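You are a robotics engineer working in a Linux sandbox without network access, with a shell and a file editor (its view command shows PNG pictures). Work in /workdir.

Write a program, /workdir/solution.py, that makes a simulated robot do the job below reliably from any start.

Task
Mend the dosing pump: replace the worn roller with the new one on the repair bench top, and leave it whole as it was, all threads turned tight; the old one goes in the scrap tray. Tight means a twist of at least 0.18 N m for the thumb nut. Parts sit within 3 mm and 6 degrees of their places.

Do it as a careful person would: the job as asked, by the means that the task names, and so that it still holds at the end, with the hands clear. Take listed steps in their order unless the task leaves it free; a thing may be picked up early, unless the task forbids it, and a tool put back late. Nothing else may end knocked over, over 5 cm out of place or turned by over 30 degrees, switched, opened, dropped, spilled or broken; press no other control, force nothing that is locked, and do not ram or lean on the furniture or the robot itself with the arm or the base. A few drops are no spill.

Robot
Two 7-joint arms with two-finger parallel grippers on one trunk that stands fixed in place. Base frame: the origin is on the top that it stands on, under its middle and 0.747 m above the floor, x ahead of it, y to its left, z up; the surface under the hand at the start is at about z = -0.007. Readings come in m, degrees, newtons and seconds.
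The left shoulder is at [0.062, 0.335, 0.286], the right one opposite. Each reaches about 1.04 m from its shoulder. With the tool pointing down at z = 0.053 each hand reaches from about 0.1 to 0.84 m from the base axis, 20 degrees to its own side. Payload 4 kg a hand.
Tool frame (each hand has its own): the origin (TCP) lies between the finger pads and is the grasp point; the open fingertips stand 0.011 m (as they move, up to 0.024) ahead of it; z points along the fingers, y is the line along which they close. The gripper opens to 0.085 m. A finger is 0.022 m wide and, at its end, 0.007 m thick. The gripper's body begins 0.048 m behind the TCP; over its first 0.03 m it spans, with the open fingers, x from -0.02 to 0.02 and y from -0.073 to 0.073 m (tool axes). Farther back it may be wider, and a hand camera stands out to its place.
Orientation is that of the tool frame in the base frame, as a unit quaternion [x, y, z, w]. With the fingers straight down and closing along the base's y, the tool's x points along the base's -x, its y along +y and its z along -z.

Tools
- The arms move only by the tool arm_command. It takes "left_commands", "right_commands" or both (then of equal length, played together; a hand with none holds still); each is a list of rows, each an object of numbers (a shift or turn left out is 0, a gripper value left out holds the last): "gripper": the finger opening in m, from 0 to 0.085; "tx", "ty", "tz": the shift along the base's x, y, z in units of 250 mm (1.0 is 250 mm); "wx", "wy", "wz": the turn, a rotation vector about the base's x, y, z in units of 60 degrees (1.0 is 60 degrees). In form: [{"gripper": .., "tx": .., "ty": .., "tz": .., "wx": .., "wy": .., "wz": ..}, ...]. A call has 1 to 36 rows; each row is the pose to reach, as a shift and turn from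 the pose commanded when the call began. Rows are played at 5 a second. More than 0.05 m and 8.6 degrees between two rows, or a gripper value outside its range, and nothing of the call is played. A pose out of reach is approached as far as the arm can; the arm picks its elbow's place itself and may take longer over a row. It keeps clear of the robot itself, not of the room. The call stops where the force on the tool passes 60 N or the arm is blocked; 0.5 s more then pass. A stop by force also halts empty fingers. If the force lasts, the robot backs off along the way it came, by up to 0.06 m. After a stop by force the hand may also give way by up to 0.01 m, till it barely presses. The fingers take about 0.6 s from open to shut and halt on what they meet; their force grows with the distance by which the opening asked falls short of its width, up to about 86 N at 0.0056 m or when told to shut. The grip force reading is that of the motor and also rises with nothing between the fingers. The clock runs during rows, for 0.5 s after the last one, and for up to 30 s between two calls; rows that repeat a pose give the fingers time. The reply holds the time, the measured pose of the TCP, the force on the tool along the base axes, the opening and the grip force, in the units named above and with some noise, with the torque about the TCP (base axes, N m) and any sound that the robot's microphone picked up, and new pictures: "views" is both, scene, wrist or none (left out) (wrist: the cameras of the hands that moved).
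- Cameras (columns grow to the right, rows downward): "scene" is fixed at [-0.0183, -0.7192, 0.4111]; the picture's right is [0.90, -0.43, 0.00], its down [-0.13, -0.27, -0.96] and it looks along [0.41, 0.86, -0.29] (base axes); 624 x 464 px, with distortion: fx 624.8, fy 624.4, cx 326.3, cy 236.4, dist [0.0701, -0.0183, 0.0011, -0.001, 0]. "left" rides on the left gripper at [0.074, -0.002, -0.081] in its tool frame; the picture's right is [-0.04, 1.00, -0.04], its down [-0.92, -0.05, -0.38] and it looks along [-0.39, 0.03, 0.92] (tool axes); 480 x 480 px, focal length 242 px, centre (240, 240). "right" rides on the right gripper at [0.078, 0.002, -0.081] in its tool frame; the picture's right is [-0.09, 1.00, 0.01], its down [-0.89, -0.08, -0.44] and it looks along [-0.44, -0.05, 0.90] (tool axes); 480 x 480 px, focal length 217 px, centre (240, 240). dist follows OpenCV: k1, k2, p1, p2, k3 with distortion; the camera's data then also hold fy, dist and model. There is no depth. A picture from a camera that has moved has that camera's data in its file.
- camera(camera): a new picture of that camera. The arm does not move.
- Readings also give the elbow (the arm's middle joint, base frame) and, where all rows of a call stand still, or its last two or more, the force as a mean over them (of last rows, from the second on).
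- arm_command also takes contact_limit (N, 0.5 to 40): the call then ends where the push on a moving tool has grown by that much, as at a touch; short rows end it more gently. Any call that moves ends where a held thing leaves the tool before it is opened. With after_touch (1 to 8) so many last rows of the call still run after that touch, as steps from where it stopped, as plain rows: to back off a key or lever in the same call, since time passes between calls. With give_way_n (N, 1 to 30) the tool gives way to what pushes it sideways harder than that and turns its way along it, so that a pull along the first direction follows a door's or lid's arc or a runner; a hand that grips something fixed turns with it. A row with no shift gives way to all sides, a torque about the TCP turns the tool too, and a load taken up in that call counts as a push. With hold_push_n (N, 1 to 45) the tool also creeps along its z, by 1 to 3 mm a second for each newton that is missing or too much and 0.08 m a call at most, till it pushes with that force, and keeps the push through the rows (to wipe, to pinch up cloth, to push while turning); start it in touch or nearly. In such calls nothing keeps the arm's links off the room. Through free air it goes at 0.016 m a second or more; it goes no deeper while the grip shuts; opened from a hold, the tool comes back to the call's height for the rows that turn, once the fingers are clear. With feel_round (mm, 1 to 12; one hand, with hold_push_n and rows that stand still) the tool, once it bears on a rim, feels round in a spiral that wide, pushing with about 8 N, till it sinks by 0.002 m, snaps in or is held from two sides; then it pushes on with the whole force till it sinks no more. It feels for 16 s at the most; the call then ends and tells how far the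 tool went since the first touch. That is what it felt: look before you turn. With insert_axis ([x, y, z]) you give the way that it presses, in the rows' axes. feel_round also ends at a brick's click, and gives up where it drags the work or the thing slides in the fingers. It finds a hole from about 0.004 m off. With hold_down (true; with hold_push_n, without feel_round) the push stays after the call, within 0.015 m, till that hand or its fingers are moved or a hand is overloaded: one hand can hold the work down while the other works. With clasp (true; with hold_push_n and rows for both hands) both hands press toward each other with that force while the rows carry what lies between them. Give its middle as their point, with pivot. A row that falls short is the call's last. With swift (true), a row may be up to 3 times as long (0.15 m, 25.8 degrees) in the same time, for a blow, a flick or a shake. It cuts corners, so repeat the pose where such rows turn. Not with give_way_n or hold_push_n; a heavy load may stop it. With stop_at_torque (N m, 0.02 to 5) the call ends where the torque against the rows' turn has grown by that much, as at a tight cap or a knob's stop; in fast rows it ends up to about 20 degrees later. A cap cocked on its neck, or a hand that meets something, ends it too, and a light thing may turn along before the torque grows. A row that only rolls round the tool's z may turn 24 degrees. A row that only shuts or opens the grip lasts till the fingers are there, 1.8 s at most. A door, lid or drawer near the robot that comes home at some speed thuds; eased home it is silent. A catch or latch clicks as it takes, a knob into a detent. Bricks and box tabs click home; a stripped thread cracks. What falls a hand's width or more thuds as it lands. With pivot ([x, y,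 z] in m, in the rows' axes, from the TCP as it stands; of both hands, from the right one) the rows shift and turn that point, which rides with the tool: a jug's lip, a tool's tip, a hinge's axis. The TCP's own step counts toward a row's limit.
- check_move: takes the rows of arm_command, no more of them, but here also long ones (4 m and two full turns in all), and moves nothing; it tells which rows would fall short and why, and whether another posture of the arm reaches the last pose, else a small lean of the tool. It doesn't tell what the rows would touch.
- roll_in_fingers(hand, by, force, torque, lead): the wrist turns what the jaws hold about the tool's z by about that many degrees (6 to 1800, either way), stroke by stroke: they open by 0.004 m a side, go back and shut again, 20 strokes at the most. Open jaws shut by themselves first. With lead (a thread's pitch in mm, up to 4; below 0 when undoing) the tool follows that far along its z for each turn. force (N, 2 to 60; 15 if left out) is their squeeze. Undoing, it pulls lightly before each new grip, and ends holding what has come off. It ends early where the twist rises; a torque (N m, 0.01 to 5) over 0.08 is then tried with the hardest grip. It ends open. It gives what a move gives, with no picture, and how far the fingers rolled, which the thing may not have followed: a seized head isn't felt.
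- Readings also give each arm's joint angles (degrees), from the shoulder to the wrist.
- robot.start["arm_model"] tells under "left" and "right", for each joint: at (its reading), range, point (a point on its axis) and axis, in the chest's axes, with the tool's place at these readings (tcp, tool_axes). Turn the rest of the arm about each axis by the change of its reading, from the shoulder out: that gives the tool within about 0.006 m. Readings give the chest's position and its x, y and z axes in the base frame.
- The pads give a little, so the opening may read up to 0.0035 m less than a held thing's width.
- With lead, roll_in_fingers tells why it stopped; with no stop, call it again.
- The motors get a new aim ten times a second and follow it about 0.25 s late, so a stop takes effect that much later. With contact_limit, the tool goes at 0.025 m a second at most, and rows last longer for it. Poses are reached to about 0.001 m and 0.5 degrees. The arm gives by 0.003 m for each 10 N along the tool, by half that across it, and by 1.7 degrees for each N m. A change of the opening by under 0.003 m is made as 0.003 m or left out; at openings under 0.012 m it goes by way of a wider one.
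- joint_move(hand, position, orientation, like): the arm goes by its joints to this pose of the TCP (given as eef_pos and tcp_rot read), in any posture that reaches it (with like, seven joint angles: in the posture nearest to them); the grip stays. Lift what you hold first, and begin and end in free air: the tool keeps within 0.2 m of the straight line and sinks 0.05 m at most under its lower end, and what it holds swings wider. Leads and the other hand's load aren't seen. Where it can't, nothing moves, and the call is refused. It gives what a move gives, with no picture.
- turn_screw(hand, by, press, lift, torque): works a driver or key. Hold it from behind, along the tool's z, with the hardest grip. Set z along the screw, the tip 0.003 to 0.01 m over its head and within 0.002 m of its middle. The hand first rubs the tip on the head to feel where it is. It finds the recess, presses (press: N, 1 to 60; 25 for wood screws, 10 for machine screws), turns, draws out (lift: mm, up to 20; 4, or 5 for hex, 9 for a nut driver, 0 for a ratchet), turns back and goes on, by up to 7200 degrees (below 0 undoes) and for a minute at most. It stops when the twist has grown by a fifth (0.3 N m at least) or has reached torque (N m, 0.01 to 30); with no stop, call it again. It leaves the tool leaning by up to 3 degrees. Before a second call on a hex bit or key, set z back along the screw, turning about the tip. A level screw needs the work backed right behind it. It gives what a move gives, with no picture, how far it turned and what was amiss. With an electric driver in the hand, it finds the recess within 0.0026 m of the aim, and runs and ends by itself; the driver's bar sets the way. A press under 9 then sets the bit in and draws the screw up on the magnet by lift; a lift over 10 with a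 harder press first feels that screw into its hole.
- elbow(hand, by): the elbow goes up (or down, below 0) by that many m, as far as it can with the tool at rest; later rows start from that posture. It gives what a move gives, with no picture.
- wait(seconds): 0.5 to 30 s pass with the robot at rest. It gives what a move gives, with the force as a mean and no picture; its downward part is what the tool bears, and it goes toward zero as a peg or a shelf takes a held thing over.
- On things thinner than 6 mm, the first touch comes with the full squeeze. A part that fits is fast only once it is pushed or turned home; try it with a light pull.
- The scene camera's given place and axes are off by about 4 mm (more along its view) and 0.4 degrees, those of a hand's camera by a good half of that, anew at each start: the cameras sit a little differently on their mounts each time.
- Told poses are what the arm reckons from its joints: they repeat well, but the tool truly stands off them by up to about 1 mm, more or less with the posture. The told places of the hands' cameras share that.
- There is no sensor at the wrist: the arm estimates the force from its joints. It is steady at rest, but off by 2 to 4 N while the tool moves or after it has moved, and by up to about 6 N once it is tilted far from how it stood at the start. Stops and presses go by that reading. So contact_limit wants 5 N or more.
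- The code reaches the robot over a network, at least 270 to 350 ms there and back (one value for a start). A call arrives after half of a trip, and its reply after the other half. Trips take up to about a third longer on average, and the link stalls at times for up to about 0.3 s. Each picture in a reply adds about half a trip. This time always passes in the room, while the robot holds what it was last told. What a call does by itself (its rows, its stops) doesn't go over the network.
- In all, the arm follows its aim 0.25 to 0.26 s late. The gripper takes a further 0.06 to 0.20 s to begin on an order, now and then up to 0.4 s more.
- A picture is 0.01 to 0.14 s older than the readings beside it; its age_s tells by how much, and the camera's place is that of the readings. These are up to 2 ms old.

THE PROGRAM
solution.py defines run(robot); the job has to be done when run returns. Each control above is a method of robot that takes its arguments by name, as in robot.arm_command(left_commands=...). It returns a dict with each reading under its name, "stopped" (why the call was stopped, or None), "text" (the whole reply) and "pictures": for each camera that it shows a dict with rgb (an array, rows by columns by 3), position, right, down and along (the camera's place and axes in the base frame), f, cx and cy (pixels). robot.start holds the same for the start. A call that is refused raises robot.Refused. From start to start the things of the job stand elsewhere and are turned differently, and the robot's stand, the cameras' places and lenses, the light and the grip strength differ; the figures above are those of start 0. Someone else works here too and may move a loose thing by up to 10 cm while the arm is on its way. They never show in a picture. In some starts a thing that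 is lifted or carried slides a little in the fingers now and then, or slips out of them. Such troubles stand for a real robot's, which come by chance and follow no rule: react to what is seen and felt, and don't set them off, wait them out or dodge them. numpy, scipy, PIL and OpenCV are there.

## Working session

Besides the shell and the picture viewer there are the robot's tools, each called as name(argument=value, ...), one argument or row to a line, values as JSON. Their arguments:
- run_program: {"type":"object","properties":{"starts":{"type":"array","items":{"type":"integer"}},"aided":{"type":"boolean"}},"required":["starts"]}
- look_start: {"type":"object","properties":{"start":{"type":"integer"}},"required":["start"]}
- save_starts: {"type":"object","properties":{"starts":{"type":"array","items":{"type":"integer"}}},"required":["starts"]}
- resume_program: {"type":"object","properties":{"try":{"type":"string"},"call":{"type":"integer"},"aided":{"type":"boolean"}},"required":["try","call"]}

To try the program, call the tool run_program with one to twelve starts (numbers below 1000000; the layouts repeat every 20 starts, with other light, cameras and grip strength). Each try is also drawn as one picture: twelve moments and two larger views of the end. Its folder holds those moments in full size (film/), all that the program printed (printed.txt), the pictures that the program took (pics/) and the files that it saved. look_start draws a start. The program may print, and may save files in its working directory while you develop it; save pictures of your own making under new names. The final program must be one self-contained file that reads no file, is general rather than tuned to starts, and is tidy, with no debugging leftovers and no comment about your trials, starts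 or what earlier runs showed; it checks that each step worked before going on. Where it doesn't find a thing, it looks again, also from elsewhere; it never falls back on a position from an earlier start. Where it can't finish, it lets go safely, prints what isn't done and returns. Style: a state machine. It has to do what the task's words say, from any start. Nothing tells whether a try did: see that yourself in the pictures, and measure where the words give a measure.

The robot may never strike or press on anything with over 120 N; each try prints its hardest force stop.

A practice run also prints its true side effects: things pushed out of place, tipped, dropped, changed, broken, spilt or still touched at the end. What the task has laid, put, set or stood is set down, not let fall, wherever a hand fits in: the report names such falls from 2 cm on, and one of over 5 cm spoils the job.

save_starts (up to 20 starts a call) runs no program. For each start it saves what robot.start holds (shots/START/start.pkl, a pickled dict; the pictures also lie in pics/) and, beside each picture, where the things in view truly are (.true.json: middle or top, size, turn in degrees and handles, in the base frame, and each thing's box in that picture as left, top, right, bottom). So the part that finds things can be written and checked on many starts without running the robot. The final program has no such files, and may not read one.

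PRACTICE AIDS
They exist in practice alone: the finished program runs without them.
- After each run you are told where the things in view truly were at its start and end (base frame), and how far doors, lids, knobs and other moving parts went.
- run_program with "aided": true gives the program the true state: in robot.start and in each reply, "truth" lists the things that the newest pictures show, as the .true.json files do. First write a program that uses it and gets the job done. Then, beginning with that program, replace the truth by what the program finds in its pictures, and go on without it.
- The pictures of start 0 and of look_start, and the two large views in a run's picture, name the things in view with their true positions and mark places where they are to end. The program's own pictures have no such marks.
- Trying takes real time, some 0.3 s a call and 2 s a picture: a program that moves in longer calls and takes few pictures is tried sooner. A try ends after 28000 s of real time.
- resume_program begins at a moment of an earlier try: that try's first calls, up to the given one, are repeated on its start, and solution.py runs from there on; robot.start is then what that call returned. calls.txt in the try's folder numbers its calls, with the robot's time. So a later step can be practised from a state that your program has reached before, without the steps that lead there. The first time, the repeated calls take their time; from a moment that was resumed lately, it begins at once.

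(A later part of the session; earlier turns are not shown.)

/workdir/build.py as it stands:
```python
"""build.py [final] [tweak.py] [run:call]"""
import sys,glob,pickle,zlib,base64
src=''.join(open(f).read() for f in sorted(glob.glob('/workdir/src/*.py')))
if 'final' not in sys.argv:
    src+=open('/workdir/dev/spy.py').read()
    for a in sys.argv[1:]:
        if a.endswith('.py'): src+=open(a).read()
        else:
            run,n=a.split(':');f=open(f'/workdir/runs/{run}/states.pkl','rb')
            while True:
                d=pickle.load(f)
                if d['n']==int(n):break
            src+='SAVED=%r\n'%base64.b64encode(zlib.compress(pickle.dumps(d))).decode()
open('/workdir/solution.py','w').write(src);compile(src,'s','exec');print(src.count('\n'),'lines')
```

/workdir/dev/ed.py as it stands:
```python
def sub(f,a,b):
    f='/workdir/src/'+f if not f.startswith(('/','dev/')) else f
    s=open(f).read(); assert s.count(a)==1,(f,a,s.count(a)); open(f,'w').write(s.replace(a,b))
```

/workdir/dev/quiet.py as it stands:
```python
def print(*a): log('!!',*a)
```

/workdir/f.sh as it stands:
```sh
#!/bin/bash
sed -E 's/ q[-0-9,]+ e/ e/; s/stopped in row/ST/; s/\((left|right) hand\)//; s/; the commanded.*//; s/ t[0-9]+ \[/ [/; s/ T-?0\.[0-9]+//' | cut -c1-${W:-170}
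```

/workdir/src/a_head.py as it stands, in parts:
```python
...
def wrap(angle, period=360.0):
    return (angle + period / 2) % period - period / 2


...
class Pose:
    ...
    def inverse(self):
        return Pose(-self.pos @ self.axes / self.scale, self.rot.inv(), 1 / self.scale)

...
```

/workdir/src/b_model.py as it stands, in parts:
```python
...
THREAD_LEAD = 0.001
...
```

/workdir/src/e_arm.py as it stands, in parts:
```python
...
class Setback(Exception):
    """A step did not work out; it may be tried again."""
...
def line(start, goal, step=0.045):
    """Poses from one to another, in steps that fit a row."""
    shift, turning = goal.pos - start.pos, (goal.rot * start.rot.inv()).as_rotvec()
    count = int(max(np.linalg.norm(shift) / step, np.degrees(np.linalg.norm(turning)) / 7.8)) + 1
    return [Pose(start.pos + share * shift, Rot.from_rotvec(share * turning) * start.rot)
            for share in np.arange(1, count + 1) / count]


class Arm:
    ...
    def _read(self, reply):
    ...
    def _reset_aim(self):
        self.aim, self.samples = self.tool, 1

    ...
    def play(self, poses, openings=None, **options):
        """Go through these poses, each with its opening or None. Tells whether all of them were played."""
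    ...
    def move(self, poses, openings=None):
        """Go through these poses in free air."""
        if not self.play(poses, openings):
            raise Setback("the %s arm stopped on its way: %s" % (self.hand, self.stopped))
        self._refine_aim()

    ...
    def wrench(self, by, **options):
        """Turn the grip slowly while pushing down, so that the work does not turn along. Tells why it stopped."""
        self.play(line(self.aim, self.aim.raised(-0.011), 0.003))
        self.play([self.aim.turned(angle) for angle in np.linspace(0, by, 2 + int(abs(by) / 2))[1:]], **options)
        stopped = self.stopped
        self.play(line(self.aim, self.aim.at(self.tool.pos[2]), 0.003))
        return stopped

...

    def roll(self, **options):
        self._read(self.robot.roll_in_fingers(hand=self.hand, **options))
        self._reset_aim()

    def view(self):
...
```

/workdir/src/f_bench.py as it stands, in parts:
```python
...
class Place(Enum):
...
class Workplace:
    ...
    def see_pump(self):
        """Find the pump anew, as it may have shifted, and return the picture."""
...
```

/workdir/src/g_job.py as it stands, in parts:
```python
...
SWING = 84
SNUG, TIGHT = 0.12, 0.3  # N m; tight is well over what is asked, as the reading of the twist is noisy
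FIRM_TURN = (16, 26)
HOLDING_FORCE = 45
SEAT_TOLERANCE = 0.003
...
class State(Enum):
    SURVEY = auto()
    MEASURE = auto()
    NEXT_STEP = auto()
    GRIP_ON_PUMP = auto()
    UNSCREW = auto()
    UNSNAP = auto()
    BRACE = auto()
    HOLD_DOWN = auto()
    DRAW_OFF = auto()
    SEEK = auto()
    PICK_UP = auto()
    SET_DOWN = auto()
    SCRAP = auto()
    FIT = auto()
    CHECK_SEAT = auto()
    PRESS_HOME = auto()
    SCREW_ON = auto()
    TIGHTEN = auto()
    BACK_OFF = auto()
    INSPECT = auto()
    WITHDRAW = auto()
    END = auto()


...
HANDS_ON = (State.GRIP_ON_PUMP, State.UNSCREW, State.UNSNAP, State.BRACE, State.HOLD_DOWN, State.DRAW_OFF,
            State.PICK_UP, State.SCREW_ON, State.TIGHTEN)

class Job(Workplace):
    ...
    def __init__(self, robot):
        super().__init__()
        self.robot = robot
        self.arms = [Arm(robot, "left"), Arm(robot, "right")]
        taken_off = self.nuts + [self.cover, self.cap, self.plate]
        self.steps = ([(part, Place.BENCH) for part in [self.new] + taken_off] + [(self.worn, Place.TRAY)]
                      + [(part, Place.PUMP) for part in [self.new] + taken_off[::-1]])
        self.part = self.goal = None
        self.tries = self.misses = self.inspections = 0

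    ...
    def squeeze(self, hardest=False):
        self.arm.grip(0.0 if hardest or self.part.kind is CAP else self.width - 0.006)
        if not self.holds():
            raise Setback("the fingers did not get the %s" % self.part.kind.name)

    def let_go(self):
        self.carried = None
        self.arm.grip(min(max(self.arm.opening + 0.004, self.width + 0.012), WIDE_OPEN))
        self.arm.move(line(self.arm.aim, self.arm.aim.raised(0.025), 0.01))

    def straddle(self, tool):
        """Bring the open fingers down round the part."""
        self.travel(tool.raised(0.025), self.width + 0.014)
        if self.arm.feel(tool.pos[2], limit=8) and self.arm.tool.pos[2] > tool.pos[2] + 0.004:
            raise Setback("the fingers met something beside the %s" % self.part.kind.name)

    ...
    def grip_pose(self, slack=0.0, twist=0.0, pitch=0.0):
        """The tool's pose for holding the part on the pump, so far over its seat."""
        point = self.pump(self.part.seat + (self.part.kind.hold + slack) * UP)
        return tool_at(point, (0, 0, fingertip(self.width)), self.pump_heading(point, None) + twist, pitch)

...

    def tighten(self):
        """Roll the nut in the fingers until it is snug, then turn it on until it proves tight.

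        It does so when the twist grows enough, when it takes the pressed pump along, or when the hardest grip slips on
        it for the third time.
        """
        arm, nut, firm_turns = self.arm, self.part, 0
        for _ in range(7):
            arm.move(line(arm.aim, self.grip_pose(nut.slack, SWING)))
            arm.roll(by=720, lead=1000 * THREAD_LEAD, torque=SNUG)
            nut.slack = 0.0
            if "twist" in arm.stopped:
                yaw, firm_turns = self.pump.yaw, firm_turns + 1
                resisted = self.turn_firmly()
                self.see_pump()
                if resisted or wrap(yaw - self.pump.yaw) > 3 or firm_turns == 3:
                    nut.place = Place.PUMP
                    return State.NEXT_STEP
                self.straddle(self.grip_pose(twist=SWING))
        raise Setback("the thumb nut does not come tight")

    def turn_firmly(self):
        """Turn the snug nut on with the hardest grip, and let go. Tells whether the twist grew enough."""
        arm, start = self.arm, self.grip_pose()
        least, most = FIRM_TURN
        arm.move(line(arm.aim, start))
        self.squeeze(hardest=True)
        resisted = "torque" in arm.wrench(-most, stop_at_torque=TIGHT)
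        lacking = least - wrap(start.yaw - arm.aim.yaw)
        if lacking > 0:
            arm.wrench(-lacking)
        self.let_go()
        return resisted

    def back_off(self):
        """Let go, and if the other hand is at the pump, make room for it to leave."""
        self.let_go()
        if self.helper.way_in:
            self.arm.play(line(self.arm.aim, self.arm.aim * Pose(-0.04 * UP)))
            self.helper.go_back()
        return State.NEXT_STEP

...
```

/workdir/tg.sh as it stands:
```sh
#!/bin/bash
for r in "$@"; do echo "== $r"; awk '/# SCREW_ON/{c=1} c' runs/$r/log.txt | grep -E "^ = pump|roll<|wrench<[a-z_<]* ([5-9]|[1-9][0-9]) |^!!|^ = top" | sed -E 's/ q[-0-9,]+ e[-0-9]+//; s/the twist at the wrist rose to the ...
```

```bash
cd /workdir && grep '>>' runs/043_*/log.txt | sed 's/runs.043_//; s/.log.txt:>>//'
```

```text
start106 a0=0 loose 90 | 2:8 3:5 4:1 5:-6 6:-6 8:-8 12:-9 15:-12 18:-15 22:-22 26:-25 30:-27
start106 a0=-146 loose -57 | 2:-62 3!:-161 4!:98 5:-3 6:-4 8:-8 12:-14 15:-15 18:-21 22:-22 26:-24 30:-26
start108 a0=-116 loose -26 | 2!:-126 3!:134 4!:34 5:9 6:4 8:-5 12:-8 15:-9(-2) 18:-14(-3) 22:-17(-10) 26:-20(-12)
start108 a0=0 loose 90 | 2:15 3:12 4:9 5:-1 6:-6(-2) 8:-10(-3) 12:-11(-3) 15:-16(-4) 18:-18(-8) 22:-21(-10) 26:-23(-12)
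start114 a0=0 loose 90 | 2:87 3:10 4:8 5:6 6:4 8:1 12:-3 15:-17 18:-17(-1) 22:-20(-1) 26:-22(-2) 30:-23(-5)
start114 a0=-108 loose -19 | 2:-21 3:-39 4:-112 5!:147 6!:47 8!:28(-1) 12!:8(-1) 15!:-12(-1) 18!:-32(-1) 22!:-51(-1) 26!:-73 30!:-92(-1)
start118 a0=0 loose 89 | 2:87 3:2 4:-6 5:-6 6:-10 8:-11 12:-11(-1) 15:-14(-1) 18:-21(-2) 22:-22(-2) 26:-25(-2) 30:-40(-3)
start118 a0=0 loose 90 | 2:88 3:11 4:9 5:1 6:-2 8:-9 12:-11 15:-13 18:-16 22:-18 26:-29 30:-31
start119 a0=0 loose 90 | 2:10 3:8 4:4 5:-2 6:-3 8:-4 12:-7 15:-16 18:-17(-1) 22:-22(-1) 26:-33(-2) 30:-36(-2)
start119 a0=0 loose 90 | 2:10 3:5 4:-2 5:-3 6:-6 8:-8 12:-18 15:-24 18:-26(1) 22:-33(1) 26:-35(1) 30:-36(1)
start76 a0=0 loose 89 | 2:9(-1) 3:3(-1) 4:0(-2) 5:-2(-2) 6:-2(-3) 8:-4(-3) 12!:-13(-13)
start76 a0=0 loose 90 | 2:14 3:11 4:7 5:0(-1) 6:1(-6) 8:-1(-8) 12:0(-11)
```

```bash
cd /workdir && sed -n 5,62p src/b_model.py | grep -v '^$' | grep -v "self\.\|\"\"\"" | cut -c1-130; cat > /tmp/e4.py <<'EOF'
exec(open('/workdir/dev/ed.py').read())
s=open('/workdir/src/g_job.py').read()
a=s.index('    def tighten(self):');b=s.index('    def back_off(self):')
sub('g_job.py',s[a:b],'''    def tighten(self):
        """Roll the nut in the fingers until it is snug, give it a firm turn with the pump pressed down, and try it.

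        It is tight when it bears the trial twist, or when it takes a pump that is too light for that twist along.
        """
        arm, nut, self.stood = self.arm, self.part, self.pump
        for snug in np.linspace(*SNUG, 7):
            arm.roll(720, snug)
            nut.slack = 0.0
            arm.move(line(arm.aim, self.grip_pose()))
            self.squeeze(hardest=True)
            arm.wrench(-FIRM_TURN, stop_at_torque=3 * TIGHT)
            borne = arm.roll(12, TIGHT)
            self.let_go()
            self.see_pump()
            taken_along = abs(wrap(self.pump.yaw - self.stood.yaw)) > 6
            if borne or taken_along:
                nut.place = Place.PUMP
                return State.TURN_BACK if taken_along else State.NEXT_STEP
            self.straddle(self.grip_pose(twist=SWING))
        raise Setback("the thumb nut does not come tight")

    def turn_back(self):
        """Turn the pump by the knob of its cover until it stands as it did before the nut took it along."""
        self.part = self.cover
        tool = self.grip_pose(twist=wrap(self.pump.yaw - self.stood.yaw) / 2)
        self.straddle(tool)
        self.squeeze(hardest=True)
        self.arm.play(line(self.arm.aim, self.stood * self.pump.inverse() * tool, 0.003))
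        self.let_go()
        self.see_pump()
        return State.NEXT_STEP

''')
sub('g_job.py','''SNUG, TIGHT = 0.12, 0.3  # N m; tight is well over what is asked, as the reading of the twist is noisy
FIRM_TURN = (16, 26)
''','''SNUG = (0.06, 0.12)  # N m; at first so little that even a light pump does not turn along
TIGHT = 0.23  # N m; over what is asked, as the reading of the twist is noisy
FIRM_TURN = 32
''')
sub('g_job.py','''    TIGHTEN = auto()
''','''    TIGHTEN = auto()
    TURN_BACK = auto()
''')
sub('g_job.py','State.SCREW_ON, State.TIGHTEN)','State.SCREW_ON, State.TIGHTEN, State.TURN_BACK)')
sub('g_job.py','self.part = self.goal = None','self.part = self.goal = self.stood = None')
sub('e_arm.py','''    def roll(self, **options):
        self._read(self.robot.roll_in_fingers(hand=self.hand, **options))
        self._reset_aim()
''','''    def roll(self, by, torque):
        """Screw on what is between the fingers, by this angle at most. Tells whether the twist rose to this torque."""
        self._read(self.robot.roll_in_fingers(hand=self.hand, by=by, torque=float(torque), lead=1000 * THREAD_LEAD))
        self._reset_aim()
        return "twist" in self.stopped
''')
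EOF
python3 /tmp/e4.py; awk 'length>120' src/*.py; grep -n "NEXT_STEP" runs/040_start100/log.txt | grep "call 284"; python3 build.py dev/quiet.py 040_start100:284
```

```text
STUDS = [0.063 * unit(angle) for angle in (180, 60, -60)]
PINS = [0.0255 * unit(angle) for angle in (0, 120, -120)]
DECK = [Solid(0.0731, 0.0555, 0.0608)]
TUBE_ENDS = [Solid(0.0033, 0.0678, 0.0688, (0.068, side * 0.0215), (0.0837, side * 0.0215)) for side in (1, -1)]
FITTINGS = ([Solid(0.006, 0.061, 0.074, (0.057, side * 0.0215), (0.063, side * 0.0215)) for side in (1, -1)]
            + [Solid(0.004, 0.063, 0.093, stud) for stud in STUDS])
PUMP_BODY = ([Solid(0.074, 0.0, 0.061), Solid(0.048, 0.0, 0.07), Solid(0.004, 0.0, 0.117)] + TUBE_ENDS + FITTINGS
             + [Solid(0.02, 0.0, 0.05, (0.046, y), (-0.046, -y)) for y in (0.046, -0.046)]
             + [Solid(0.003, 0.0, 0.097, pin) for pin in PINS])
PUMP_BULK = [Solid(0.08, 0.0, 0.095), Solid(0.05, 0.0, 0.128)]
WALL_HEIGHT, WALL_SPAN = 0.074, 0.07
WALL_SIDES = [-10, 0, 10, *range(120, 241, 10)]  # from these sides both fingers miss the gap in the rotor's wall
PUMP_HEIGHT = 0.127
PUMP_RADIUS = 0.118
THREAD_LEAD = 0.001
THREAD_LENGTH = 0.0055
TRAY_BULK = Solid(0.07, 0.0, 0.032)
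TRAY_FLOOR = 0.004
class Kind:
    The fingers hold a part by its top end, with their tips at the height hold over its foot. Entry is the way from the
    first touch of its pin to where it rests, and proud the way from there to its seat. Top is the point at which the
    shut fingers meet the resting part or its pin. Its shade shows at the radius core from its middle, and no more at
    the radius halo. A part with lobes has three of them; the others are round.
    def __init__(self, name, solids, shade, core, halo, width, hold, entry, top,
                 proud=0.0, lobes=(), contrast=20.0, lying_tilt=90):
NUT = Kind("thumb nut", [Solid(0.01235, 0.028, 0.0387), Solid(0.006, 0.0, 0.028)], "dark shade", core=0.005, halo=0.04,
           width=0.0244, hold=0.03, entry=0.007, top=0.041 * UP, proud=THREAD_LENGTH, lying_tilt=77)
COVER = Kind("cover", [Solid(0.0486, 0.0, 0.028), Solid(0.0168, 0.028, 0.053)], "haze shade", core=0.042, halo=0.055,
             width=0.0332, hold=0.038, entry=0.019, top=0.053 * UP, contrast=2.0,
             lobes=[Solid(0.009, 0.001, 0.005, stud) for stud in STUDS])
CAP = Kind("shaft cap", [Solid(0.0084, 0.0, 0.014)], "red shade", core=0.0056, halo=0.019,
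           width=0.0167, hold=0.003, entry=0.008, top=0.014 * UP, proud=0.001)
PLATE = Kind("rotor plate", [Solid(0.0102, 0.0, 0.016)], "blue shade", core=0.007, halo=0.042,
             width=0.0204, hold=0.008, entry=0.026, top=1.1 * PINS[0] + 0.006 * UP,
             lobes=[Solid(0.0075, 0.0, 0.004, pin) for pin in PINS] + [Solid(0.004, 0.0, 0.004, b=pin) for pin in PINS])
ROLLER = Kind("new roller", [Solid(0.0099, 0.0, 0.0255)], "pale shade", core=0.007, halo=0.024,
              width=0.0194, hold=0.014, entry=0.032, top=0.032 * UP)
WORN = Kind("worn roller", ROLLER.solids, "orange shade", core=0.007, halo=0.024,
            width=0.0194, hold=0.014, entry=0.032, top=0.032 * UP)
376:# NEXT_STEP cover call 284 real 1317
1776 lines
```

resume_program(
  try="040_start100",
  call=284,
  aided=true,
)

```text
start 100: the program ran to its end; ended at 1525 s after 162 calls; force stops 0; side effects: none; picture: runs/044_start100/film.png
truly, at the start (base frame, m): roller middle [0.412, -0.19, 0.006], turned -104.0 degrees; roller middle [0.304, -0.146, 0.071], turned -84.0 degrees; roller middle [0.299, -0.102, 0.071], turned -84.0 degrees; rotor plate middle [0.282, -0.126, 0.092], turned -84.0 degrees; pump cover middle [0.3, -0.124, 0.093], turned -84.0 degrees; shaft cap middle [0.289, -0.126, 0.108], turned -84.0 degrees; thumb nut middle [0.351, -0.119, 0.092], turned -84.0 degrees; thumb nut middle [0.251, -0.075, 0.094], turned -58.0 degrees; thumb nut middle [0.263, -0.183, 0.092], turned -84.0 degrees; worn roller middle [0.263, -0.128, 0.071], turned -84.0 degrees; head scrap top [0.358, 0.172, -0.003], turned -97.0 degrees; leaflet middle [0.602, -0.06, 0.124], turned -88.0 degrees; scrap tray middle [0.358, 0.172, 0.008], turned -97.0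 degrees; pump body middle [0.287, -0.126, 0.052], turned -84.0 degrees; leaflet middle [0.855, -0.103, 0.124], turned 85.0 degrees
truly, at the end (base frame, m): roller middle [0.267, -0.128, 0.071], turned -117.0 degrees; roller middle [0.308, -0.143, 0.071], turned -80.0 degrees; roller middle [0.301, -0.1, 0.071], turned -80.0 degrees; rotor plate middle [0.286, -0.125, 0.092], turned -80.0 degrees; pump cover middle [0.303, -0.121, 0.093], turned -80.0 degrees; shaft cap middle [0.292, -0.124, 0.108], turned -152.0 degrees; thumb nut middle [0.354, -0.112, 0.092], turned 9.0 degrees; thumb nut middle [0.252, -0.076, 0.092], turned 41.0 degrees; thumb nut middle [0.271, -0.183, 0.092], turned 8.0 degrees; worn roller middle [0.353, 0.162, 0.01], turned -23.0 degrees; head scrap top [0.358, 0.172, -0.003], turned -97.0 degrees; pump body middle [0.291, -0.124, 0.052], turned -80.0 degrees; leaflet middle [0.602, -0.06, 0.124], turned -88.0 degrees; scrap tray middle [0.358, 0.172, 0.008], turned -97.0 degrees
```

```bash
cd /workdir && ./tg.sh 044_start100 | grep -v "= top" | sed 's/fingers rolled/fr/; s/ strokes.*//' | cut -c1-130;  grep -A6 -m1 "# TURN_BACK" runs/044_start100/log.txt | ./f.sh
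```

```text
== 044_start100
  312 roll<tighten 0 [248.2 -74.4 125.1] h-6.5 p0 w36.0 g0 F[-1 -0 2] T-0.01 ROSE NUT149 PUMP-80 fr: 493.0
  316 wrench<tighten 17 [251.2 -72.4 125.7] h23.2 p1 w24.4 g48 F[-4 1 30] T0.40  NUT121 PUMP-83
  318 roll<tighten 0 [248.6 -75.3 125.8] h10.6 p-1 w36.0 g0 F[0 -0 1] T-0.10  NUT121 PUMP-96 fr: 12.0
 = pump [274.7 -132.5 -7.1] y-96.73
 = pump [290.8 -122.8 -7.1] y-79.32
 = pump [290.7 -122.1 -7.1] y-79.53
  356 roll<tighten 0 [269.2 -181.3 125.8] h-22.3 p0 w36.0 g0 F[-1 2 1] T-0.03 ROSE NUT118 PUMP-81 fr: 491.0
  360 wrench<tighten 17 [269.8 -180.8 125.3] h5.2 p0 w24.4 g49 F[-4 -2 29] T0.43  NUT88 PUMP-81
  362 roll<tighten 0 [268.7 -181.3 126.1] h-7.1 p-0 w36.0 g0 F[-1 0 1] T0.00  NUT88 PUMP-94 fr: 12.0
 = pump [301.7 -129.0 -7.1] y-94.02
 = pump [291.0 -123.3 -7.1] y-79.77
 = pump [291.3 -123.2 -7.1] y-79.98
  406 roll<tighten 0 [352.9 -114.6 126.1] h-44.6 p-0 w36.0 g0 F[0 -0 1] T0.02 ROSE NUT119 PUMP-84 fr: 503.0
  410 wrench<tighten 17 [355.6 -110.9 125.4] h6.0 p0 w24.4 g49 F[-0 -1 27] T0.16  NUT89 PUMP-84
  412 roll<tighten 0 [353.0 -112.0 125.8] h-6.1 p-2 w36.0 g0 F[-1 1 -0] T0.04  NUT88 PUMP-95 fr: 12.0
 = pump [287.5 -105.8 -7.1] y-95.62
 = pump [292.4 -123.8 -7.1] y-79.91
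 = pump [292.3 -123.5 -8.5] y-79.83
!! The pump is mended and the worn roller is scrapped.
# TURN_BACK thumb nut call 322 real 1465
  323 travel<straddle 4 [275.2 -132.2 152.8] h34.6 p0 w46.8 g0 F[-0 -0 1] e1 
  324 feel<straddle<turn_back 2 [275.2 -132.2 127.9] h34.6 p0 w46.8 g0 F[0 1 2] e1 
  325 grip<squeeze<turn_back 1 [274.7 -132.0 127.9] h34.7 p0 w33.1 g49 F[-0 1 2] e1 
  326 turn_back 7 [290.5 -121.5 127.7] h52.5 p-0 w33.1 g49 F[-1 -1 1] e0 
  327 grip<let_go<turn_back 1 [290.5 -121.4 127.7] h52.3 p-0 w44.9 g0 F[-0 1 2] e0 
  328 let_go<turn_back 3 [290.4 -122.0 153.3] h52.3 p-0 w44.9 g0 F[1 1 -1] e0 
```

```bash
cd /workdir; python3 build.py dev/quiet.py; cp -r src /tmp/src_044
```

```text
1775 lines
```

run_program(
  starts=[76,121,127,129,130,132,133,135,137,140,143,145],
  aided=true,
)

```text
start 76: the program ran to its end; ended at 1546 s after 470 calls; force stops 0; side effects: none; picture: runs/045_start76/film.png
truly, at the start (base frame, m): roller middle [0.577, 0.109, 0.003], turned 142.0 degrees; roller middle [0.436, -0.085, 0.066], turned 6.0 degrees; roller middle [0.393, -0.089, 0.066], turned 6.0 degrees; rotor plate middle [0.416, -0.106, 0.086], turned 6.0 degrees; pump cover middle [0.414, -0.088, 0.088], turned 6.0 degrees; shaft cap middle [0.416, -0.099, 0.102], turned 6.0 degrees; thumb nut middle [0.409, -0.039, 0.088], turned -141.0 degrees; thumb nut middle [0.366, -0.136, 0.087], turned 6.0 degrees; thumb nut middle [0.472, -0.124, 0.087], turned 6.0 degrees; worn roller middle [0.418, -0.124, 0.066], turned 6.0 degrees; head scrap top [0.203, -0.098, -0.005], turned -24.0 degrees; leaflet middle [0.306, 0.13, 0.118], turned -1.0 degrees; pump body middle [0.416, -0.101, 0.047], turned 6.0 degrees; scrap tray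 middle [0.203, -0.098, 0.005], turned -24.0 degrees
truly, at the end (base frame, m): roller middle [0.424, -0.125, 0.066], turned -115.0 degrees; roller middle [0.439, -0.085, 0.066], turned 9.0 degrees; roller middle [0.397, -0.091, 0.066], turned 9.0 degrees; rotor plate middle [0.421, -0.106, 0.086], turned 9.0 degrees; pump cover middle [0.418, -0.09, 0.088], turned 9.0 degrees; shaft cap middle [0.42, -0.101, 0.102], turned -26.0 degrees; thumb nut middle [0.41, -0.04, 0.087], turned -54.0 degrees; thumb nut middle [0.372, -0.139, 0.087], turned 99.0 degrees; thumb nut middle [0.476, -0.123, 0.087], turned 95.0 degrees; worn roller middle [0.199, -0.112, 0.007], turned -30.0 degrees; head scrap top [0.203, -0.098, -0.005], turned -24.0 degrees; pump body middle [0.42, -0.102, 0.047], turned 9.0 degrees; leaflet middle [0.306, 0.13, 0.118], turned -1.0 degrees; leaflet middle [0.421, 0.533, 0.118], turned -172.0 degrees; scrap tray middle [0.203, -0.098, 0.005], turned -24.0 degrees

start 121: the program ran to its end; ended at 1295 s after 368 calls; force stops 0; side effects: none; picture: runs/045_start121/film.png
truly, at the start (base frame, m): roller middle [0.299, 0.117, 0.005], turned -136.0 degrees; roller middle [0.531, -0.024, 0.069], turned -169.0 degrees; roller middle [0.574, -0.015, 0.069], turned -169.0 degrees; rotor plate middle [0.549, -0.001, 0.089], turned -169.0 degrees; pump cover middle [0.552, -0.019, 0.091], turned -169.0 degrees; shaft cap middle [0.55, -0.007, 0.105], turned -169.0 degrees; thumb nut middle [0.562, -0.068, 0.09], turned -169.0 degrees; thumb nut middle [0.597, 0.033, 0.09], turned -169.0 degrees; thumb nut middle [0.492, 0.013, 0.09], turned -169.0 degrees; worn roller middle [0.546, 0.018, 0.069], turned -169.0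 degrees; head scrap top [0.734, 0.018, -0.004], turned -171.0 degrees; leaflet middle [0.455, -0.305, 0.117], turned 178.0 degrees; pump body middle [0.55, -0.006, 0.05], turned -169.0 degrees
truly, at the end (base frame, m): roller middle [0.545, 0.018, 0.069], turned -173.0 degrees; roller middle [0.53, -0.022, 0.069], turned -170.0 degrees; roller middle [0.573, -0.015, 0.069], turned -170.0 degrees; rotor plate middle [0.549, 0.0, 0.089], turned -170.0 degrees; pump cover middle [0.552, -0.018, 0.091], turned -170.0 degrees; shaft cap middle [0.549, -0.006, 0.105], turned -171.0 degrees; thumb nut middle [0.56, -0.067, 0.09], turned 141.0 degrees; thumb nut middle [0.597, 0.034, 0.09], turned 127.0 degrees; thumb nut middle [0.491, 0.015, 0.09], turned 121.0 degrees; worn roller middle [0.739, 0.016, 0.009], turned -113.0 degrees; head scrap top [0.734, 0.018, -0.004], turned -171.0 degrees; pump body middle [0.549, -0.004, 0.05], turned -170.0 degrees; leaflet middle [0.495, -0.639, 0.117], turned 15.0 degrees; brass piston middle [0.267, -0.865, 0.016], turned -3.0 degrees

start 127: the program ran to its end; ended at 1353 s after 387 calls; force stops 0; side effects: none; picture: runs/045_start127/film.png
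truly, at the start (base frame, m): roller middle [0.352, 0.06, 0.008], turned -128.0 degrees; roller middle [0.485, -0.025, 0.071], turned -170.0 degrees; roller middle [0.527, -0.018, 0.071], turned -170.0 degrees; rotor plate middle [0.503, -0.003, 0.091], turned -170.0 degrees; pump cover middle [0.506, -0.02, 0.093], turned -170.0 degrees; shaft cap middle [0.504, -0.009, 0.107], turned -170.0 degrees; thumb nut middle [0.514, -0.069, 0.092], turned -170.0 degrees; thumb nut middle [0.551, 0.03, 0.092], turned -170.0 degrees; thumb nut middle [0.447, 0.012, 0.093], turned -27.0 degrees; worn roller middle [0.5, 0.015, 0.071], turned -170.0 degrees; head scrap top [0.695, 0.062, 0.0], turned -169.0 degrees; leaflet middle [0.395, -0.279, 0.122], turned -170.0 degrees; pump body middle [0.504, -0.008, 0.052], turned -170.0 degrees; scrap tray middle [0.695, 0.062, 0.01], turned -169.0 degrees
truly, at the end (base frame, m): roller middle [0.5, 0.015, 0.071], turned -164.0 degrees; roller middle [0.485, -0.025, 0.071], turned -171.0 degrees; roller middle [0.527, -0.018, 0.071], turned -171.0 degrees; rotor plate middle [0.504, -0.004, 0.091], turned -171.0 degrees; pump cover middle [0.506, -0.02, 0.093], turned -170.0 degrees; shaft cap middle [0.504, -0.009, 0.107], turned -171.0 degrees; thumb nut middle [0.514, -0.069, 0.092], turned -69.0 degrees; thumb nut middle [0.551, 0.03, 0.092], turned -62.0 degrees; thumb nut middle [0.447, 0.012, 0.092], turned 83.0 degrees; worn roller middle [0.7, 0.062, 0.012], turned -110.0 degrees; head scrap top [0.696, 0.062, 0.0], turned -169.0 degrees; pump body middle [0.504, -0.008, 0.052], turned -171.0 degrees; brass piston middle [0.247, -0.83, 0.02], turned -3.0 degrees

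start 129: the program ran to its end; ended at 1452 s after 449 calls; force stops 0; side effects: none; picture: runs/045_start129/film.png
truly, at the start (base frame, m): roller middle [0.465, -0.151, 0.007], turned 72.0 degrees; roller middle [0.531, 0.018, 0.073], turned 169.0 degrees; roller middle [0.575, 0.009, 0.073], turned 169.0 degrees; rotor plate middle [0.557, 0.033, 0.094], turned 169.0 degrees; pump cover middle [0.553, 0.015, 0.095], turned 169.0 degrees; shaft cap middle [0.555, 0.027, 0.11], turned 169.0 degrees; thumb nut middle [0.543, -0.036, 0.094], turned 169.0 degrees; thumb nut middle [0.616, 0.047, 0.095], turned 33.0 degrees; thumb nut middle [0.508, 0.068, 0.094], turned 169.0 degrees; worn roller middle [0.56, 0.052, 0.073], turned 169.0 degrees; head scrap top [0.749, -0.069, -0.002], turned 160.0 degrees; leaflet middle [0.532, -0.307, 0.132], turned -177.0 degrees; pump body middle [0.556, 0.028, 0.053], turned 169.0 degrees; leaflet middle [0.568, -0.586, 0.132], turned 2.0 degrees
truly, at the end (base frame, m): roller middle [0.564, 0.049, 0.073], turned 0.0 degrees; roller middle [0.531, 0.019, 0.073], turned 175.0 degrees; roller middle [0.573, 0.005, 0.073], turned 163.0 degrees; rotor plate middle [0.559, 0.03, 0.094], turned 162.0 degrees; pump cover middle [0.552, 0.013, 0.095], turned 163.0 degrees; shaft cap middle [0.556, 0.024, 0.11], turned 158.0 degrees; thumb nut middle [0.537, -0.037, 0.094], turned 129.0 degrees; thumb nut middle [0.618, 0.038, 0.094], turned -12.0 degrees; thumb nut middle [0.513, 0.071, 0.094], turned 117.0 degrees; worn roller middle [0.757, -0.073, 0.011], turned -117.0 degrees; head scrap top [0.75, -0.069, -0.002], turned 160.0 degrees; pump body middle [0.557, 0.026, 0.053], turned 163.0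 degrees; brass piston middle [0.274, -0.839, 0.016], turned -3.0 degrees

start 130: the program ran to its end; ended at 1416 s after 417 calls; force stops 0; side effects: none; picture: runs/045_start130/film.png
truly, at the start (base frame, m): roller middle [0.479, 0.155, 0.008], turned -40.0 degrees; roller middle [0.476, -0.037, 0.069], turned 160.0 degrees; roller middle [0.515, -0.051, 0.069], turned 160.0 degrees; rotor plate middle [0.501, -0.027, 0.089], turned 160.0 degrees; pump cover middle [0.496, -0.043, 0.09], turned 160.0 degrees; shaft cap middle [0.499, -0.032, 0.104], turned 160.0 degrees; thumb nut middle [0.479, -0.088, 0.09], turned 39.0 degrees; thumb nut middle [0.558, -0.022, 0.09], turned 109.0 degrees; thumb nut middle [0.461, 0.013, 0.09], turned 28.0 degrees; worn roller middle [0.508, -0.01, 0.069], turned 160.0 degrees; head scrap top [0.779, 0.063, 0.0], turned -165.0 degrees; leaflet middle [0.497, -0.274, 0.126], turned 156.0 degrees; pump body middle [0.5, -0.031, 0.051], turned 160.0 degrees
truly, at the end (base frame, m): roller middle [0.504, -0.016, 0.069], turned -130.0 degrees; roller middle [0.471, -0.04, 0.069], turned 156.0 degrees; roller middle [0.509, -0.057, 0.069], turned 156.0 degrees; rotor plate middle [0.497, -0.032, 0.089], turned 156.0 degrees; pump cover middle [0.49, -0.047, 0.09], turned 156.0 degrees; shaft cap middle [0.495, -0.038, 0.104], turned 156.0 degrees; thumb nut middle [0.471, -0.092, 0.089], turned -43.0 degrees; thumb nut middle [0.554, -0.031, 0.089], turned 18.0 degrees; thumb nut middle [0.46, 0.01, 0.089], turned -76.0 degrees; worn roller middle [0.784, 0.06, 0.012], turned -110.0 degrees; head scrap top [0.779, 0.063, 0.0], turned -165.0 degrees; pump body middle [0.496, -0.036, 0.051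], turned 156.0 degrees; leaflet middle [0.408, -0.592, 0.126], turned -19.0 degrees; brass piston middle [0.185, -0.848, 0.017], turned -7.0 degrees

start 132: the program ran to its end; ended at 1461 s after 416 calls; force stops 0; side effects: none; picture: runs/045_start132/film.png
truly, at the start (base frame, m): roller middle [0.411, 0.154, 0.007], turned 13.0 degrees; roller middle [0.5, -0.051, 0.07], turned -173.0 degrees; roller middle [0.542, -0.046, 0.07], turned -173.0 degrees; rotor plate middle [0.519, -0.03, 0.089], turned -173.0 degrees; pump cover middle [0.521, -0.047, 0.091], turned -173.0 degrees; shaft cap middle [0.52, -0.036, 0.105], turned -173.0 degrees; thumb nut middle [0.527, -0.096, 0.09], turned -1.0 degrees; thumb nut middle [0.568, 0.001, 0.09], turned 68.0 degrees; thumb nut middle [0.464, -0.013, 0.091], turned 83.0 degrees; worn roller middle [0.516, -0.012, 0.07], turned -173.0 degrees; head scrap top [0.806, 0.035, -0.001], turned 155.0 degrees; pump body middle [0.519, -0.035, 0.051], turned -173.0 degrees; leaflet middle [0.556, -0.335, 0.123], turned 177.0 degrees
truly, at the end (base frame, m): roller middle [0.517, -0.011, 0.07], turned -44.0 degrees; roller middle [0.5, -0.049, 0.07], turned -174.0 degrees; roller middle [0.542, -0.045, 0.07], turned -174.0 degrees; rotor plate middle [0.518, -0.029, 0.089], turned -174.0 degrees; pump cover middle [0.519, -0.046, 0.091], turned -174.0 degrees; shaft cap middle [0.519, -0.035, 0.105], turned -175.0 degrees; thumb nut middle [0.525, -0.095, 0.09], turned 116.0 degrees; thumb nut middle [0.568, 0.001, 0.09], turned -169.0 degrees; thumb nut middle [0.464, -0.01, 0.09], turned -157.0 degrees; worn roller middle [0.813, 0.032, 0.011], turned -112.0 degrees; head scrap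 top [0.806, 0.035, -0.001], turned 155.0 degrees; pump body middle [0.519, -0.033, 0.051], turned -174.0 degrees; leaflet middle [0.432, -0.607, 0.123], turned -7.0 degrees; brass piston middle [0.23, -0.852, 0.016], turned -5.0 degrees

start 133: the program ran to its end; ended at 1385 s after 398 calls; force stops 0; side effects: none; picture: runs/045_start133/film.png
truly, at the start (base frame, m): roller middle [0.285, 0.078, 0.006], turned 20.0 degrees; roller middle [0.477, 0.024, 0.071], turned 157.0 degrees; roller middle [0.518, 0.006, 0.071], turned 157.0 degrees; rotor plate middle [0.505, 0.033, 0.092], turned 157.0 degrees; pump cover middle [0.498, 0.016, 0.093], turned 157.0 degrees; shaft cap middle [0.503, 0.027, 0.108], turned 157.0 degrees; thumb nut middle [0.478, -0.031, 0.094], turned -77.0 degrees; thumb nut middle [0.566, 0.034, 0.092], turned 157.0 degrees; thumb nut middle [0.465, 0.078, 0.093], turned 59.0 degrees; worn roller middle [0.513, 0.051, 0.071], turned 157.0 degrees; head scrap top [0.767, -0.017, -0.003], turned -167.0 degrees; leaflet middle [0.439, -0.294, 0.121], turned 170.0 degrees; pump body middle [0.503, 0.028, 0.051], turned 157.0 degrees
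truly, at the end (base frame, m): roller middle [0.512, 0.051, 0.071], turned -42.0 degrees; roller middle [0.477, 0.023, 0.071], turned 158.0 degrees; roller middle [0.518, 0.006, 0.071], turned 158.0 degrees; rotor plate middle [0.505, 0.033, 0.092], turned 158.0 degrees; pump cover middle [0.499, 0.016, 0.093], turned 158.0 degrees; shaft cap middle [0.502, 0.027, 0.108], turned 158.0 degrees; thumb nut middle [0.478, -0.032, 0.092], turned 18.0 degrees; thumb nut middle [0.565, 0.035, 0.092], turned -103.0 degrees; thumb nut middle [0.464, 0.077, 0.092], turned 147.0 degrees; worn roller middle [0.779, -0.019, 0.01], turned -120.0 degrees; head scrap top [0.768, -0.017, -0.003], turned -167.0 degrees; pump body middle [0.503, 0.028, 0.051], turned 158.0 degrees; leaflet middle [0.41, -0.587, 0.121], turned -3.0 degrees; brass piston middle [0.228, -0.834, 0.015], turned -3.0 degrees

start 135: the program ran to its end; ended at 1430 s after 442 calls; force stops 0; side effects: none; picture: runs/045_start135/film.png
truly, at the start (base frame, m): roller middle [0.583, 0.043, 0.01], turned -61.0 degrees; roller middle [0.519, -0.083, 0.077], turned -3.0 degrees; roller middle [0.474, -0.081, 0.077], turned -3.0 degrees; rotor plate middle [0.495, -0.101, 0.098], turned -3.0 degrees; pump cover middle [0.496, -0.083, 0.1], turned -3.0 degrees; shaft cap middle [0.496, -0.095, 0.114], turned -3.0 degrees; thumb nut middle [0.499, -0.03, 0.099], turned -3.0 degrees; thumb nut middle [0.438, -0.124, 0.099], turned -3.0 degrees; thumb nut middle [0.55, -0.13, 0.099], turned -3.0 degrees; worn roller middle [0.494, -0.121, 0.077], turned -3.0 degrees; head scrap top [0.219, -0.042, 0.0], turned 27.0 degrees; leaflet middle [0.472, 0.219, 0.123], turned -1.0 degrees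; pump body middle [0.496, -0.096, 0.056], turned -3.0 degrees; scrap tray middle [0.219, -0.042, 0.011], turned 27.0 degrees
truly, at the end (base frame, m): roller middle [0.495, -0.121, 0.077], turned -4.0 degrees; roller middle [0.52, -0.083, 0.077], turned -3.0 degrees; roller middle [0.474, -0.081, 0.077], turned -3.0 degrees; rotor plate middle [0.496, -0.101, 0.098], turned -3.0 degrees; pump cover middle [0.497, -0.084, 0.1], turned -3.0 degrees; shaft cap middle [0.497, -0.095, 0.116], turned -3.0 degrees; thumb nut middle [0.5, -0.03, 0.099], turned -57.0 degrees; thumb nut middle [0.438, -0.124, 0.099], turned -59.0 degrees; thumb nut middle [0.551, -0.131, 0.099], turned -78.0 degrees; worn roller middle [0.223, -0.043, 0.014], turned -92.0 degrees; head scrap top [0.219, -0.042, 0.0], turned 27.0 degrees; pump body middle [0.496, -0.097, 0.056], turned -3.0 degrees; scrap tray middle [0.219, -0.042, 0.011], turned 27.0 degrees

start 137: the program ran to its end; ended at 1320 s after 384 calls; force stops 0; side effects: none; picture: runs/045_start137/film.png
truly, at the start (base frame, m): roller middle [0.554, -0.136, 0.005], turned 47.0 degrees; roller middle [0.527, 0.008, 0.075], turned 6.0 degrees; roller middle [0.48, 0.003, 0.075], turned 6.0 degrees; rotor plate middle [0.505, -0.015, 0.097], turned 6.0 degrees; pump cover middle [0.503, 0.004, 0.099], turned 6.0 degrees; shaft cap middle [0.505, -0.009, 0.114], turned 6.0 degrees; thumb nut middle [0.497, 0.059, 0.098], turned 6.0 degrees; thumb nut middle [0.45, -0.048, 0.099], turned 92.0 degrees; thumb nut middle [0.566, -0.036, 0.098], turned 6.0 degrees; worn roller middle [0.508, -0.036, 0.075], turned 6.0 degrees; head scrap top [0.199, -0.098, -0.004], turned -33.0 degrees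; pump body middle [0.505, -0.01, 0.054], turned 6.0 degrees; leaflet middle [0.572, 0.305, 0.116], turned -5.0 degrees; scrap tray middle [0.199, -0.098, 0.007], turned -33.0 degrees
truly, at the end (base frame, m): roller middle [0.507, -0.035, 0.075], turned 166.0 degrees; roller middle [0.527, 0.008, 0.075], turned 6.0 degrees; roller middle [0.48, 0.003, 0.075], turned 6.0 degrees; rotor plate middle [0.505, -0.015, 0.097], turned 6.0 degrees; pump cover middle [0.504, 0.004, 0.099], turned 6.0 degrees; shaft cap middle [0.505, -0.008, 0.114], turned 5.0 degrees; thumb nut middle [0.498, 0.059, 0.098], turned 110.0 degrees; thumb nut middle [0.45, -0.048, 0.098], turned -145.0 degrees; thumb nut middle [0.566, -0.036, 0.098], turned 99.0 degrees; worn roller middle [0.194, -0.108, 0.009], turned -29.0 degrees; head scrap top [0.199, -0.098, -0.004], turned -33.0 degrees; pump body middle [0.505, -0.01, 0.054], turned 6.0 degrees; scrap tray middle [0.199, -0.098, 0.007], turned -33.0 degrees; leaflet middle [0.498, 0.595, 0.116], turned -177.0 degrees

start 140: the program ran to its end; ended at 1425 s after 409 calls; force stops 0; side effects: none; picture: runs/045_start140/film.png
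truly, at the start (base frame, m): roller middle [0.412, -0.19, 0.006], turned -104.0 degrees; roller middle [0.304, -0.146, 0.071], turned -84.0 degrees; roller middle [0.299, -0.102, 0.071], turned -84.0 degrees; rotor plate middle [0.282, -0.126, 0.092], turned -84.0 degrees; pump cover middle [0.3, -0.124, 0.093], turned -84.0 degrees; shaft cap middle [0.289, -0.126, 0.108], turned -84.0 degrees; thumb nut middle [0.351, -0.119, 0.092], turned -84.0 degrees; thumb nut middle [0.251, -0.075, 0.094], turned -58.0 degrees; thumb nut middle [0.263, -0.183, 0.092], turned -84.0 degrees; worn roller middle [0.263, -0.128, 0.071], turned -84.0 degrees; head scrap top [0.358, 0.172, -0.003], turned -97.0 degrees; leaflet middle [0.602, -0.06, 0.124], turned -88.0 degrees; pump body middle [0.287, -0.126, 0.052], turned -84.0 degrees; scrap tray middle [0.358, 0.172, 0.008], turned -97.0 degrees
truly, at the end (base frame, m): roller middle [0.26, -0.133, 0.071], turned -122.0 degrees; roller middle [0.299, -0.152, 0.071], turned -46.0 degrees; roller middle [0.296, -0.107, 0.071], turned -85.0 degrees; rotor plate middle [0.279, -0.131, 0.092], turned -85.0 degrees; pump cover middle [0.297, -0.13, 0.093], turned -86.0 degrees; shaft cap middle [0.285, -0.131, 0.108], turned -155.0 degrees; thumb nut middle [0.348, -0.125, 0.092], turned 5.0 degrees; thumb nut middle [0.249, -0.079, 0.092], turned 30.0 degrees; thumb nut middle [0.258, -0.188, 0.092], turned -9.0 degrees; worn roller middle [0.359, 0.176, 0.01], turned -31.0 degrees; head scrap top [0.358, 0.172, -0.003], turned -97.0 degrees; pump body middle [0.283, -0.131, 0.052], turned -85.0 degrees; leaflet middle [0.602, -0.06, 0.124], turned -88.0 degrees; scrap tray middle [0.358, 0.172, 0.008], turned -97.0 degrees

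start 143: the program ran to its end; ended at 1385 s after 417 calls; force stops 0; side effects: none; picture: runs/045_start143/film.png
truly, at the start (base frame, m): roller middle [0.446, -0.209, 0.003], turned -161.0 degrees; roller middle [0.319, -0.119, 0.069], turned -78.0 degrees; roller middle [0.309, -0.075, 0.069], turned -78.0 degrees; rotor plate middle [0.295, -0.101, 0.09], turned -78.0 degrees; pump cover middle [0.313, -0.097, 0.092], turned -78.0 degrees; shaft cap middle [0.301, -0.1, 0.107], turned -78.0 degrees; thumb nut middle [0.364, -0.086, 0.091], turned -78.0 degrees; thumb nut middle [0.258, -0.052, 0.092], turned -62.0 degrees; thumb nut middle [0.282, -0.161, 0.091], turned -78.0 degrees; worn roller middle [0.276, -0.105, 0.069], turned -78.0 degrees; head scrap top [0.363, 0.187, -0.006], turned -110.0 degrees; leaflet middle [0.599, -0.005, 0.13], turned -81.0 degrees; scrap tray middle [0.363, 0.187, 0.005], turned -110.0 degrees; pump body middle [0.3, -0.1, 0.049], turned -78.0 degrees
truly, at the end (base frame, m): roller middle [0.278, -0.107, 0.069], turned -138.0 degrees; roller middle [0.32, -0.123, 0.069], turned -79.0 degrees; roller middle [0.312, -0.079, 0.069], turned -80.0 degrees; rotor plate middle [0.297, -0.104, 0.09], turned -80.0 degrees; pump cover middle [0.316, -0.101, 0.092], turned -80.0 degrees; shaft cap middle [0.303, -0.103, 0.107], turned -151.0 degrees; thumb nut middle [0.367, -0.091, 0.091], turned 22.0 degrees; thumb nut middle [0.262, -0.054, 0.091], turned 53.0 degrees; thumb nut middle [0.282, -0.163, 0.091], turned 7.0 degrees; worn roller middle [0.367, 0.196, 0.007], turned -31.0 degrees; head scrap top [0.363, 0.187, -0.006], turned -110.0 degrees; pump body middle [0.302, -0.103, 0.049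], turned -80.0 degrees; leaflet middle [0.599, -0.005, 0.13], turned -81.0 degrees; scrap tray middle [0.363, 0.187, 0.005], turned -110.0 degrees

start 145: the program ran to its end; ended at 1455 s after 406 calls; force stops 0; side effects: none; picture: runs/045_start145/film.png
truly, at the start (base frame, m): roller middle [0.467, -0.093, 0.012], turned 169.0 degrees; roller middle [0.517, 0.037, 0.082], turned -167.0 degrees; roller middle [0.563, 0.048, 0.082], turned -167.0 degrees; rotor plate middle [0.536, 0.063, 0.105], turned -167.0 degrees; pump cover middle [0.54, 0.043, 0.106], turned -167.0 degrees; shaft cap middle [0.537, 0.056, 0.122], turned -167.0 degrees; thumb nut middle [0.552, -0.01, 0.106], turned -110.0 degrees; thumb nut middle [0.587, 0.102, 0.107], turned 72.0 degrees; thumb nut middle [0.472, 0.076, 0.105], turned -167.0 degrees; worn roller middle [0.531, 0.083, 0.082], turned -167.0 degrees; head scrap top [0.733, 0.086, 0.002], turned -164.0 degrees; leaflet middle [0.471, -0.252, 0.141], turned 177.0 degrees; pump body middle [0.537, 0.057, 0.061], turned -167.0 degrees
truly, at the end (base frame, m): roller middle [0.53, 0.082, 0.082], turned 123.0 degrees; roller middle [0.517, 0.036, 0.082], turned -167.0 degrees; roller middle [0.563, 0.048, 0.082], turned -167.0 degrees; rotor plate middle [0.535, 0.062, 0.105], turned -167.0 degrees; pump cover middle [0.539, 0.044, 0.106], turned -167.0 degrees; shaft cap middle [0.536, 0.056, 0.122], turned -167.0 degrees; thumb nut middle [0.551, -0.01, 0.105], turned -19.0 degrees; thumb nut middle [0.586, 0.102, 0.105], turned 157.0 degrees; thumb nut middle [0.472, 0.075, 0.105], turned -82.0 degrees; worn roller middle [0.741, 0.078, 0.016], turned -102.0 degrees; head scrap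 top [0.734, 0.085, 0.002], turned -164.0 degrees; pump body middle [0.536, 0.057, 0.061], turned -167.0 degrees
```

```bash
cd /workdir; for d in runs/045_*; do echo "== $d $(grep -c TURN_BACK $d/log.txt) $(grep -c '# HOLD_DOWN' $d/log.txt) $(grep 'roll<' $d/log.txt | sed -E 's/.*(rose|T-?[0-9.]+  ).*rolled: ([0-9]+).*/\1\2/; s/T-?[0-9.]+  /!/; s/rose//' | tr '\n' ' ')"; grep '^!!' $d/log.txt | grep -v mended | cut -c1-120 | head -6; grep -c crack $d/log.txt | grep -v '^0'; done
```

```text
== runs/045_start121 0 0 440 1 431 1 443 1 
== runs/045_start127 0 0   289 roll<tighten 0 t932 [551.1 29.4 125.2] h-128.3 p-1 w35.2 g0 F[1 0 -1] T0.00 q21,47,-21,73,18,63,84 e6  NUT-140 PUMP-170 fingers rolled: 720.0 strokes: 5   295 roll<tighten 0 t949 [551.0 30.3 125.3] h-75.8 p0 w35.2 g0 F[1 1 -1] T0.09 q26,46,-9,73,8,62,39 e3  NUT176 PUMP-170 fingers rolled: 12.0 strokes: 1 32 1 619 0 621 0 
== runs/045_start129 0 2 431 0 421 1 402 0 
!! HOLD_DOWN: the shaft cap does not come off
== runs/045_start130 2 0 621   296 roll<tighten 0 t970 [554.5 -22.5 123.3] h-79.9 p0 w32.4 g0 F[-2 2 0] T0.10 q35,49,0,65,-0,66,45 e1  NUT-129 PUMP158 fingers rolled: 12.0 strokes: 1 0 0 421   351 roll<tighten 0 t1176 [456.8 11.9 122.4] h-83.0 p-0 w34.5 g0 F[-1 3 -2] T0.28 q36,38,-4,89,3,54,42 e2  NUT134 PUMP158 fingers rolled: 12.0 strokes: 1 0   364 roll<tighten 0 t1214 [457.1 12.2 122.1] h-53.4 p0 w34.5 g0 F[-2 0 -0] T0.18 q37,37,-1,89,0,53,15 e1  NUT127 PUMP149 fingers rolled: 12.0 strokes: 1 451 1 
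== runs/045_start132 0 0 452   318 roll<tighten 0 t1034 [568.0 0.5 122.2] h-77.9 p-0 w33.6 g0 F[-2 0 3] T0.02 q35,49,4,66,-3,65,47 e-1  NUT12 PUMP-173 fingers rolled: 12.0 strokes: 2 0 0 460 1 443 0 
!! PICK_UP: the fingers did not get the rotor plate
== runs/045_start133 0 0 464 1 483   336 roll<tighten 0 t1139 [463.7 76.8 125.4] h-75.3 p-1 w35.9 g0 F[-2 -3 -1] T-0.04 q25,35,-11,95,8,52,36 e3  NUT2 PUMP158 fingers rolled: 12.0 strokes: 2 0 0 473 0 
== runs/045_start135 0 0 416 0 421   382 roll<tighten 0 t1205 [550.3 -130.4 131.5] h-22.4 p0 w36.4 g0 F[1 0 1] T0.05 q21,39,-2,84,2,57,-46 e-1  NUT-66 PUMP-3 fingers rolled: 12.0 strokes: 1 0 0 421 0 
!! PICK_UP: the right arm stopped on its way: stopped in row 3 (right hand): the held thing left the tool; the commanded
!! SET_DOWN: the new roller takes another grip to be stood up
== runs/045_start137 0 0 441 0 470 0 463 0 
== runs/045_start140 0 1 500 0 490 1 632 1 
== runs/045_start143 0 1 451 1 458 0 451 0 
== runs/045_start145 0 0 498 0 483 0 505 0 
!! PICK_UP: the fingers did not get the rotor plate
== runs/045_start76 3 1 503   325 roll<tighten 0 t1038 [372.6 -141.5 120.8] h-19.6 p-0 w32.8 g0 F[0 -0 0] T0.09 q43,23,17,118,-11,40,-39 e3  NUT91 PUMP-19 fingers rolled: 12.0 strokes: 2 515   383 roll<tighten 0 t1259 [476.2 -122.4 120.9] h-16.3 p1 w32.8 g0 F[0 1 3] T0.09 q27,32,2,100,-3,46,-40 e-0  NUT86 PUMP-18 fingers rolled: 12.0 strokes: 1 493   439 roll<tighten 0 t1478 [409.6 -40.9 120.3] h-4.2 p0 w32.8 g0 F[-1 0 2] T0.13 q46,32,11,102,-8,46,-36 e2  NUT-62 PUMP-12 fingers rolled: 12.0 strokes: 1 
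```

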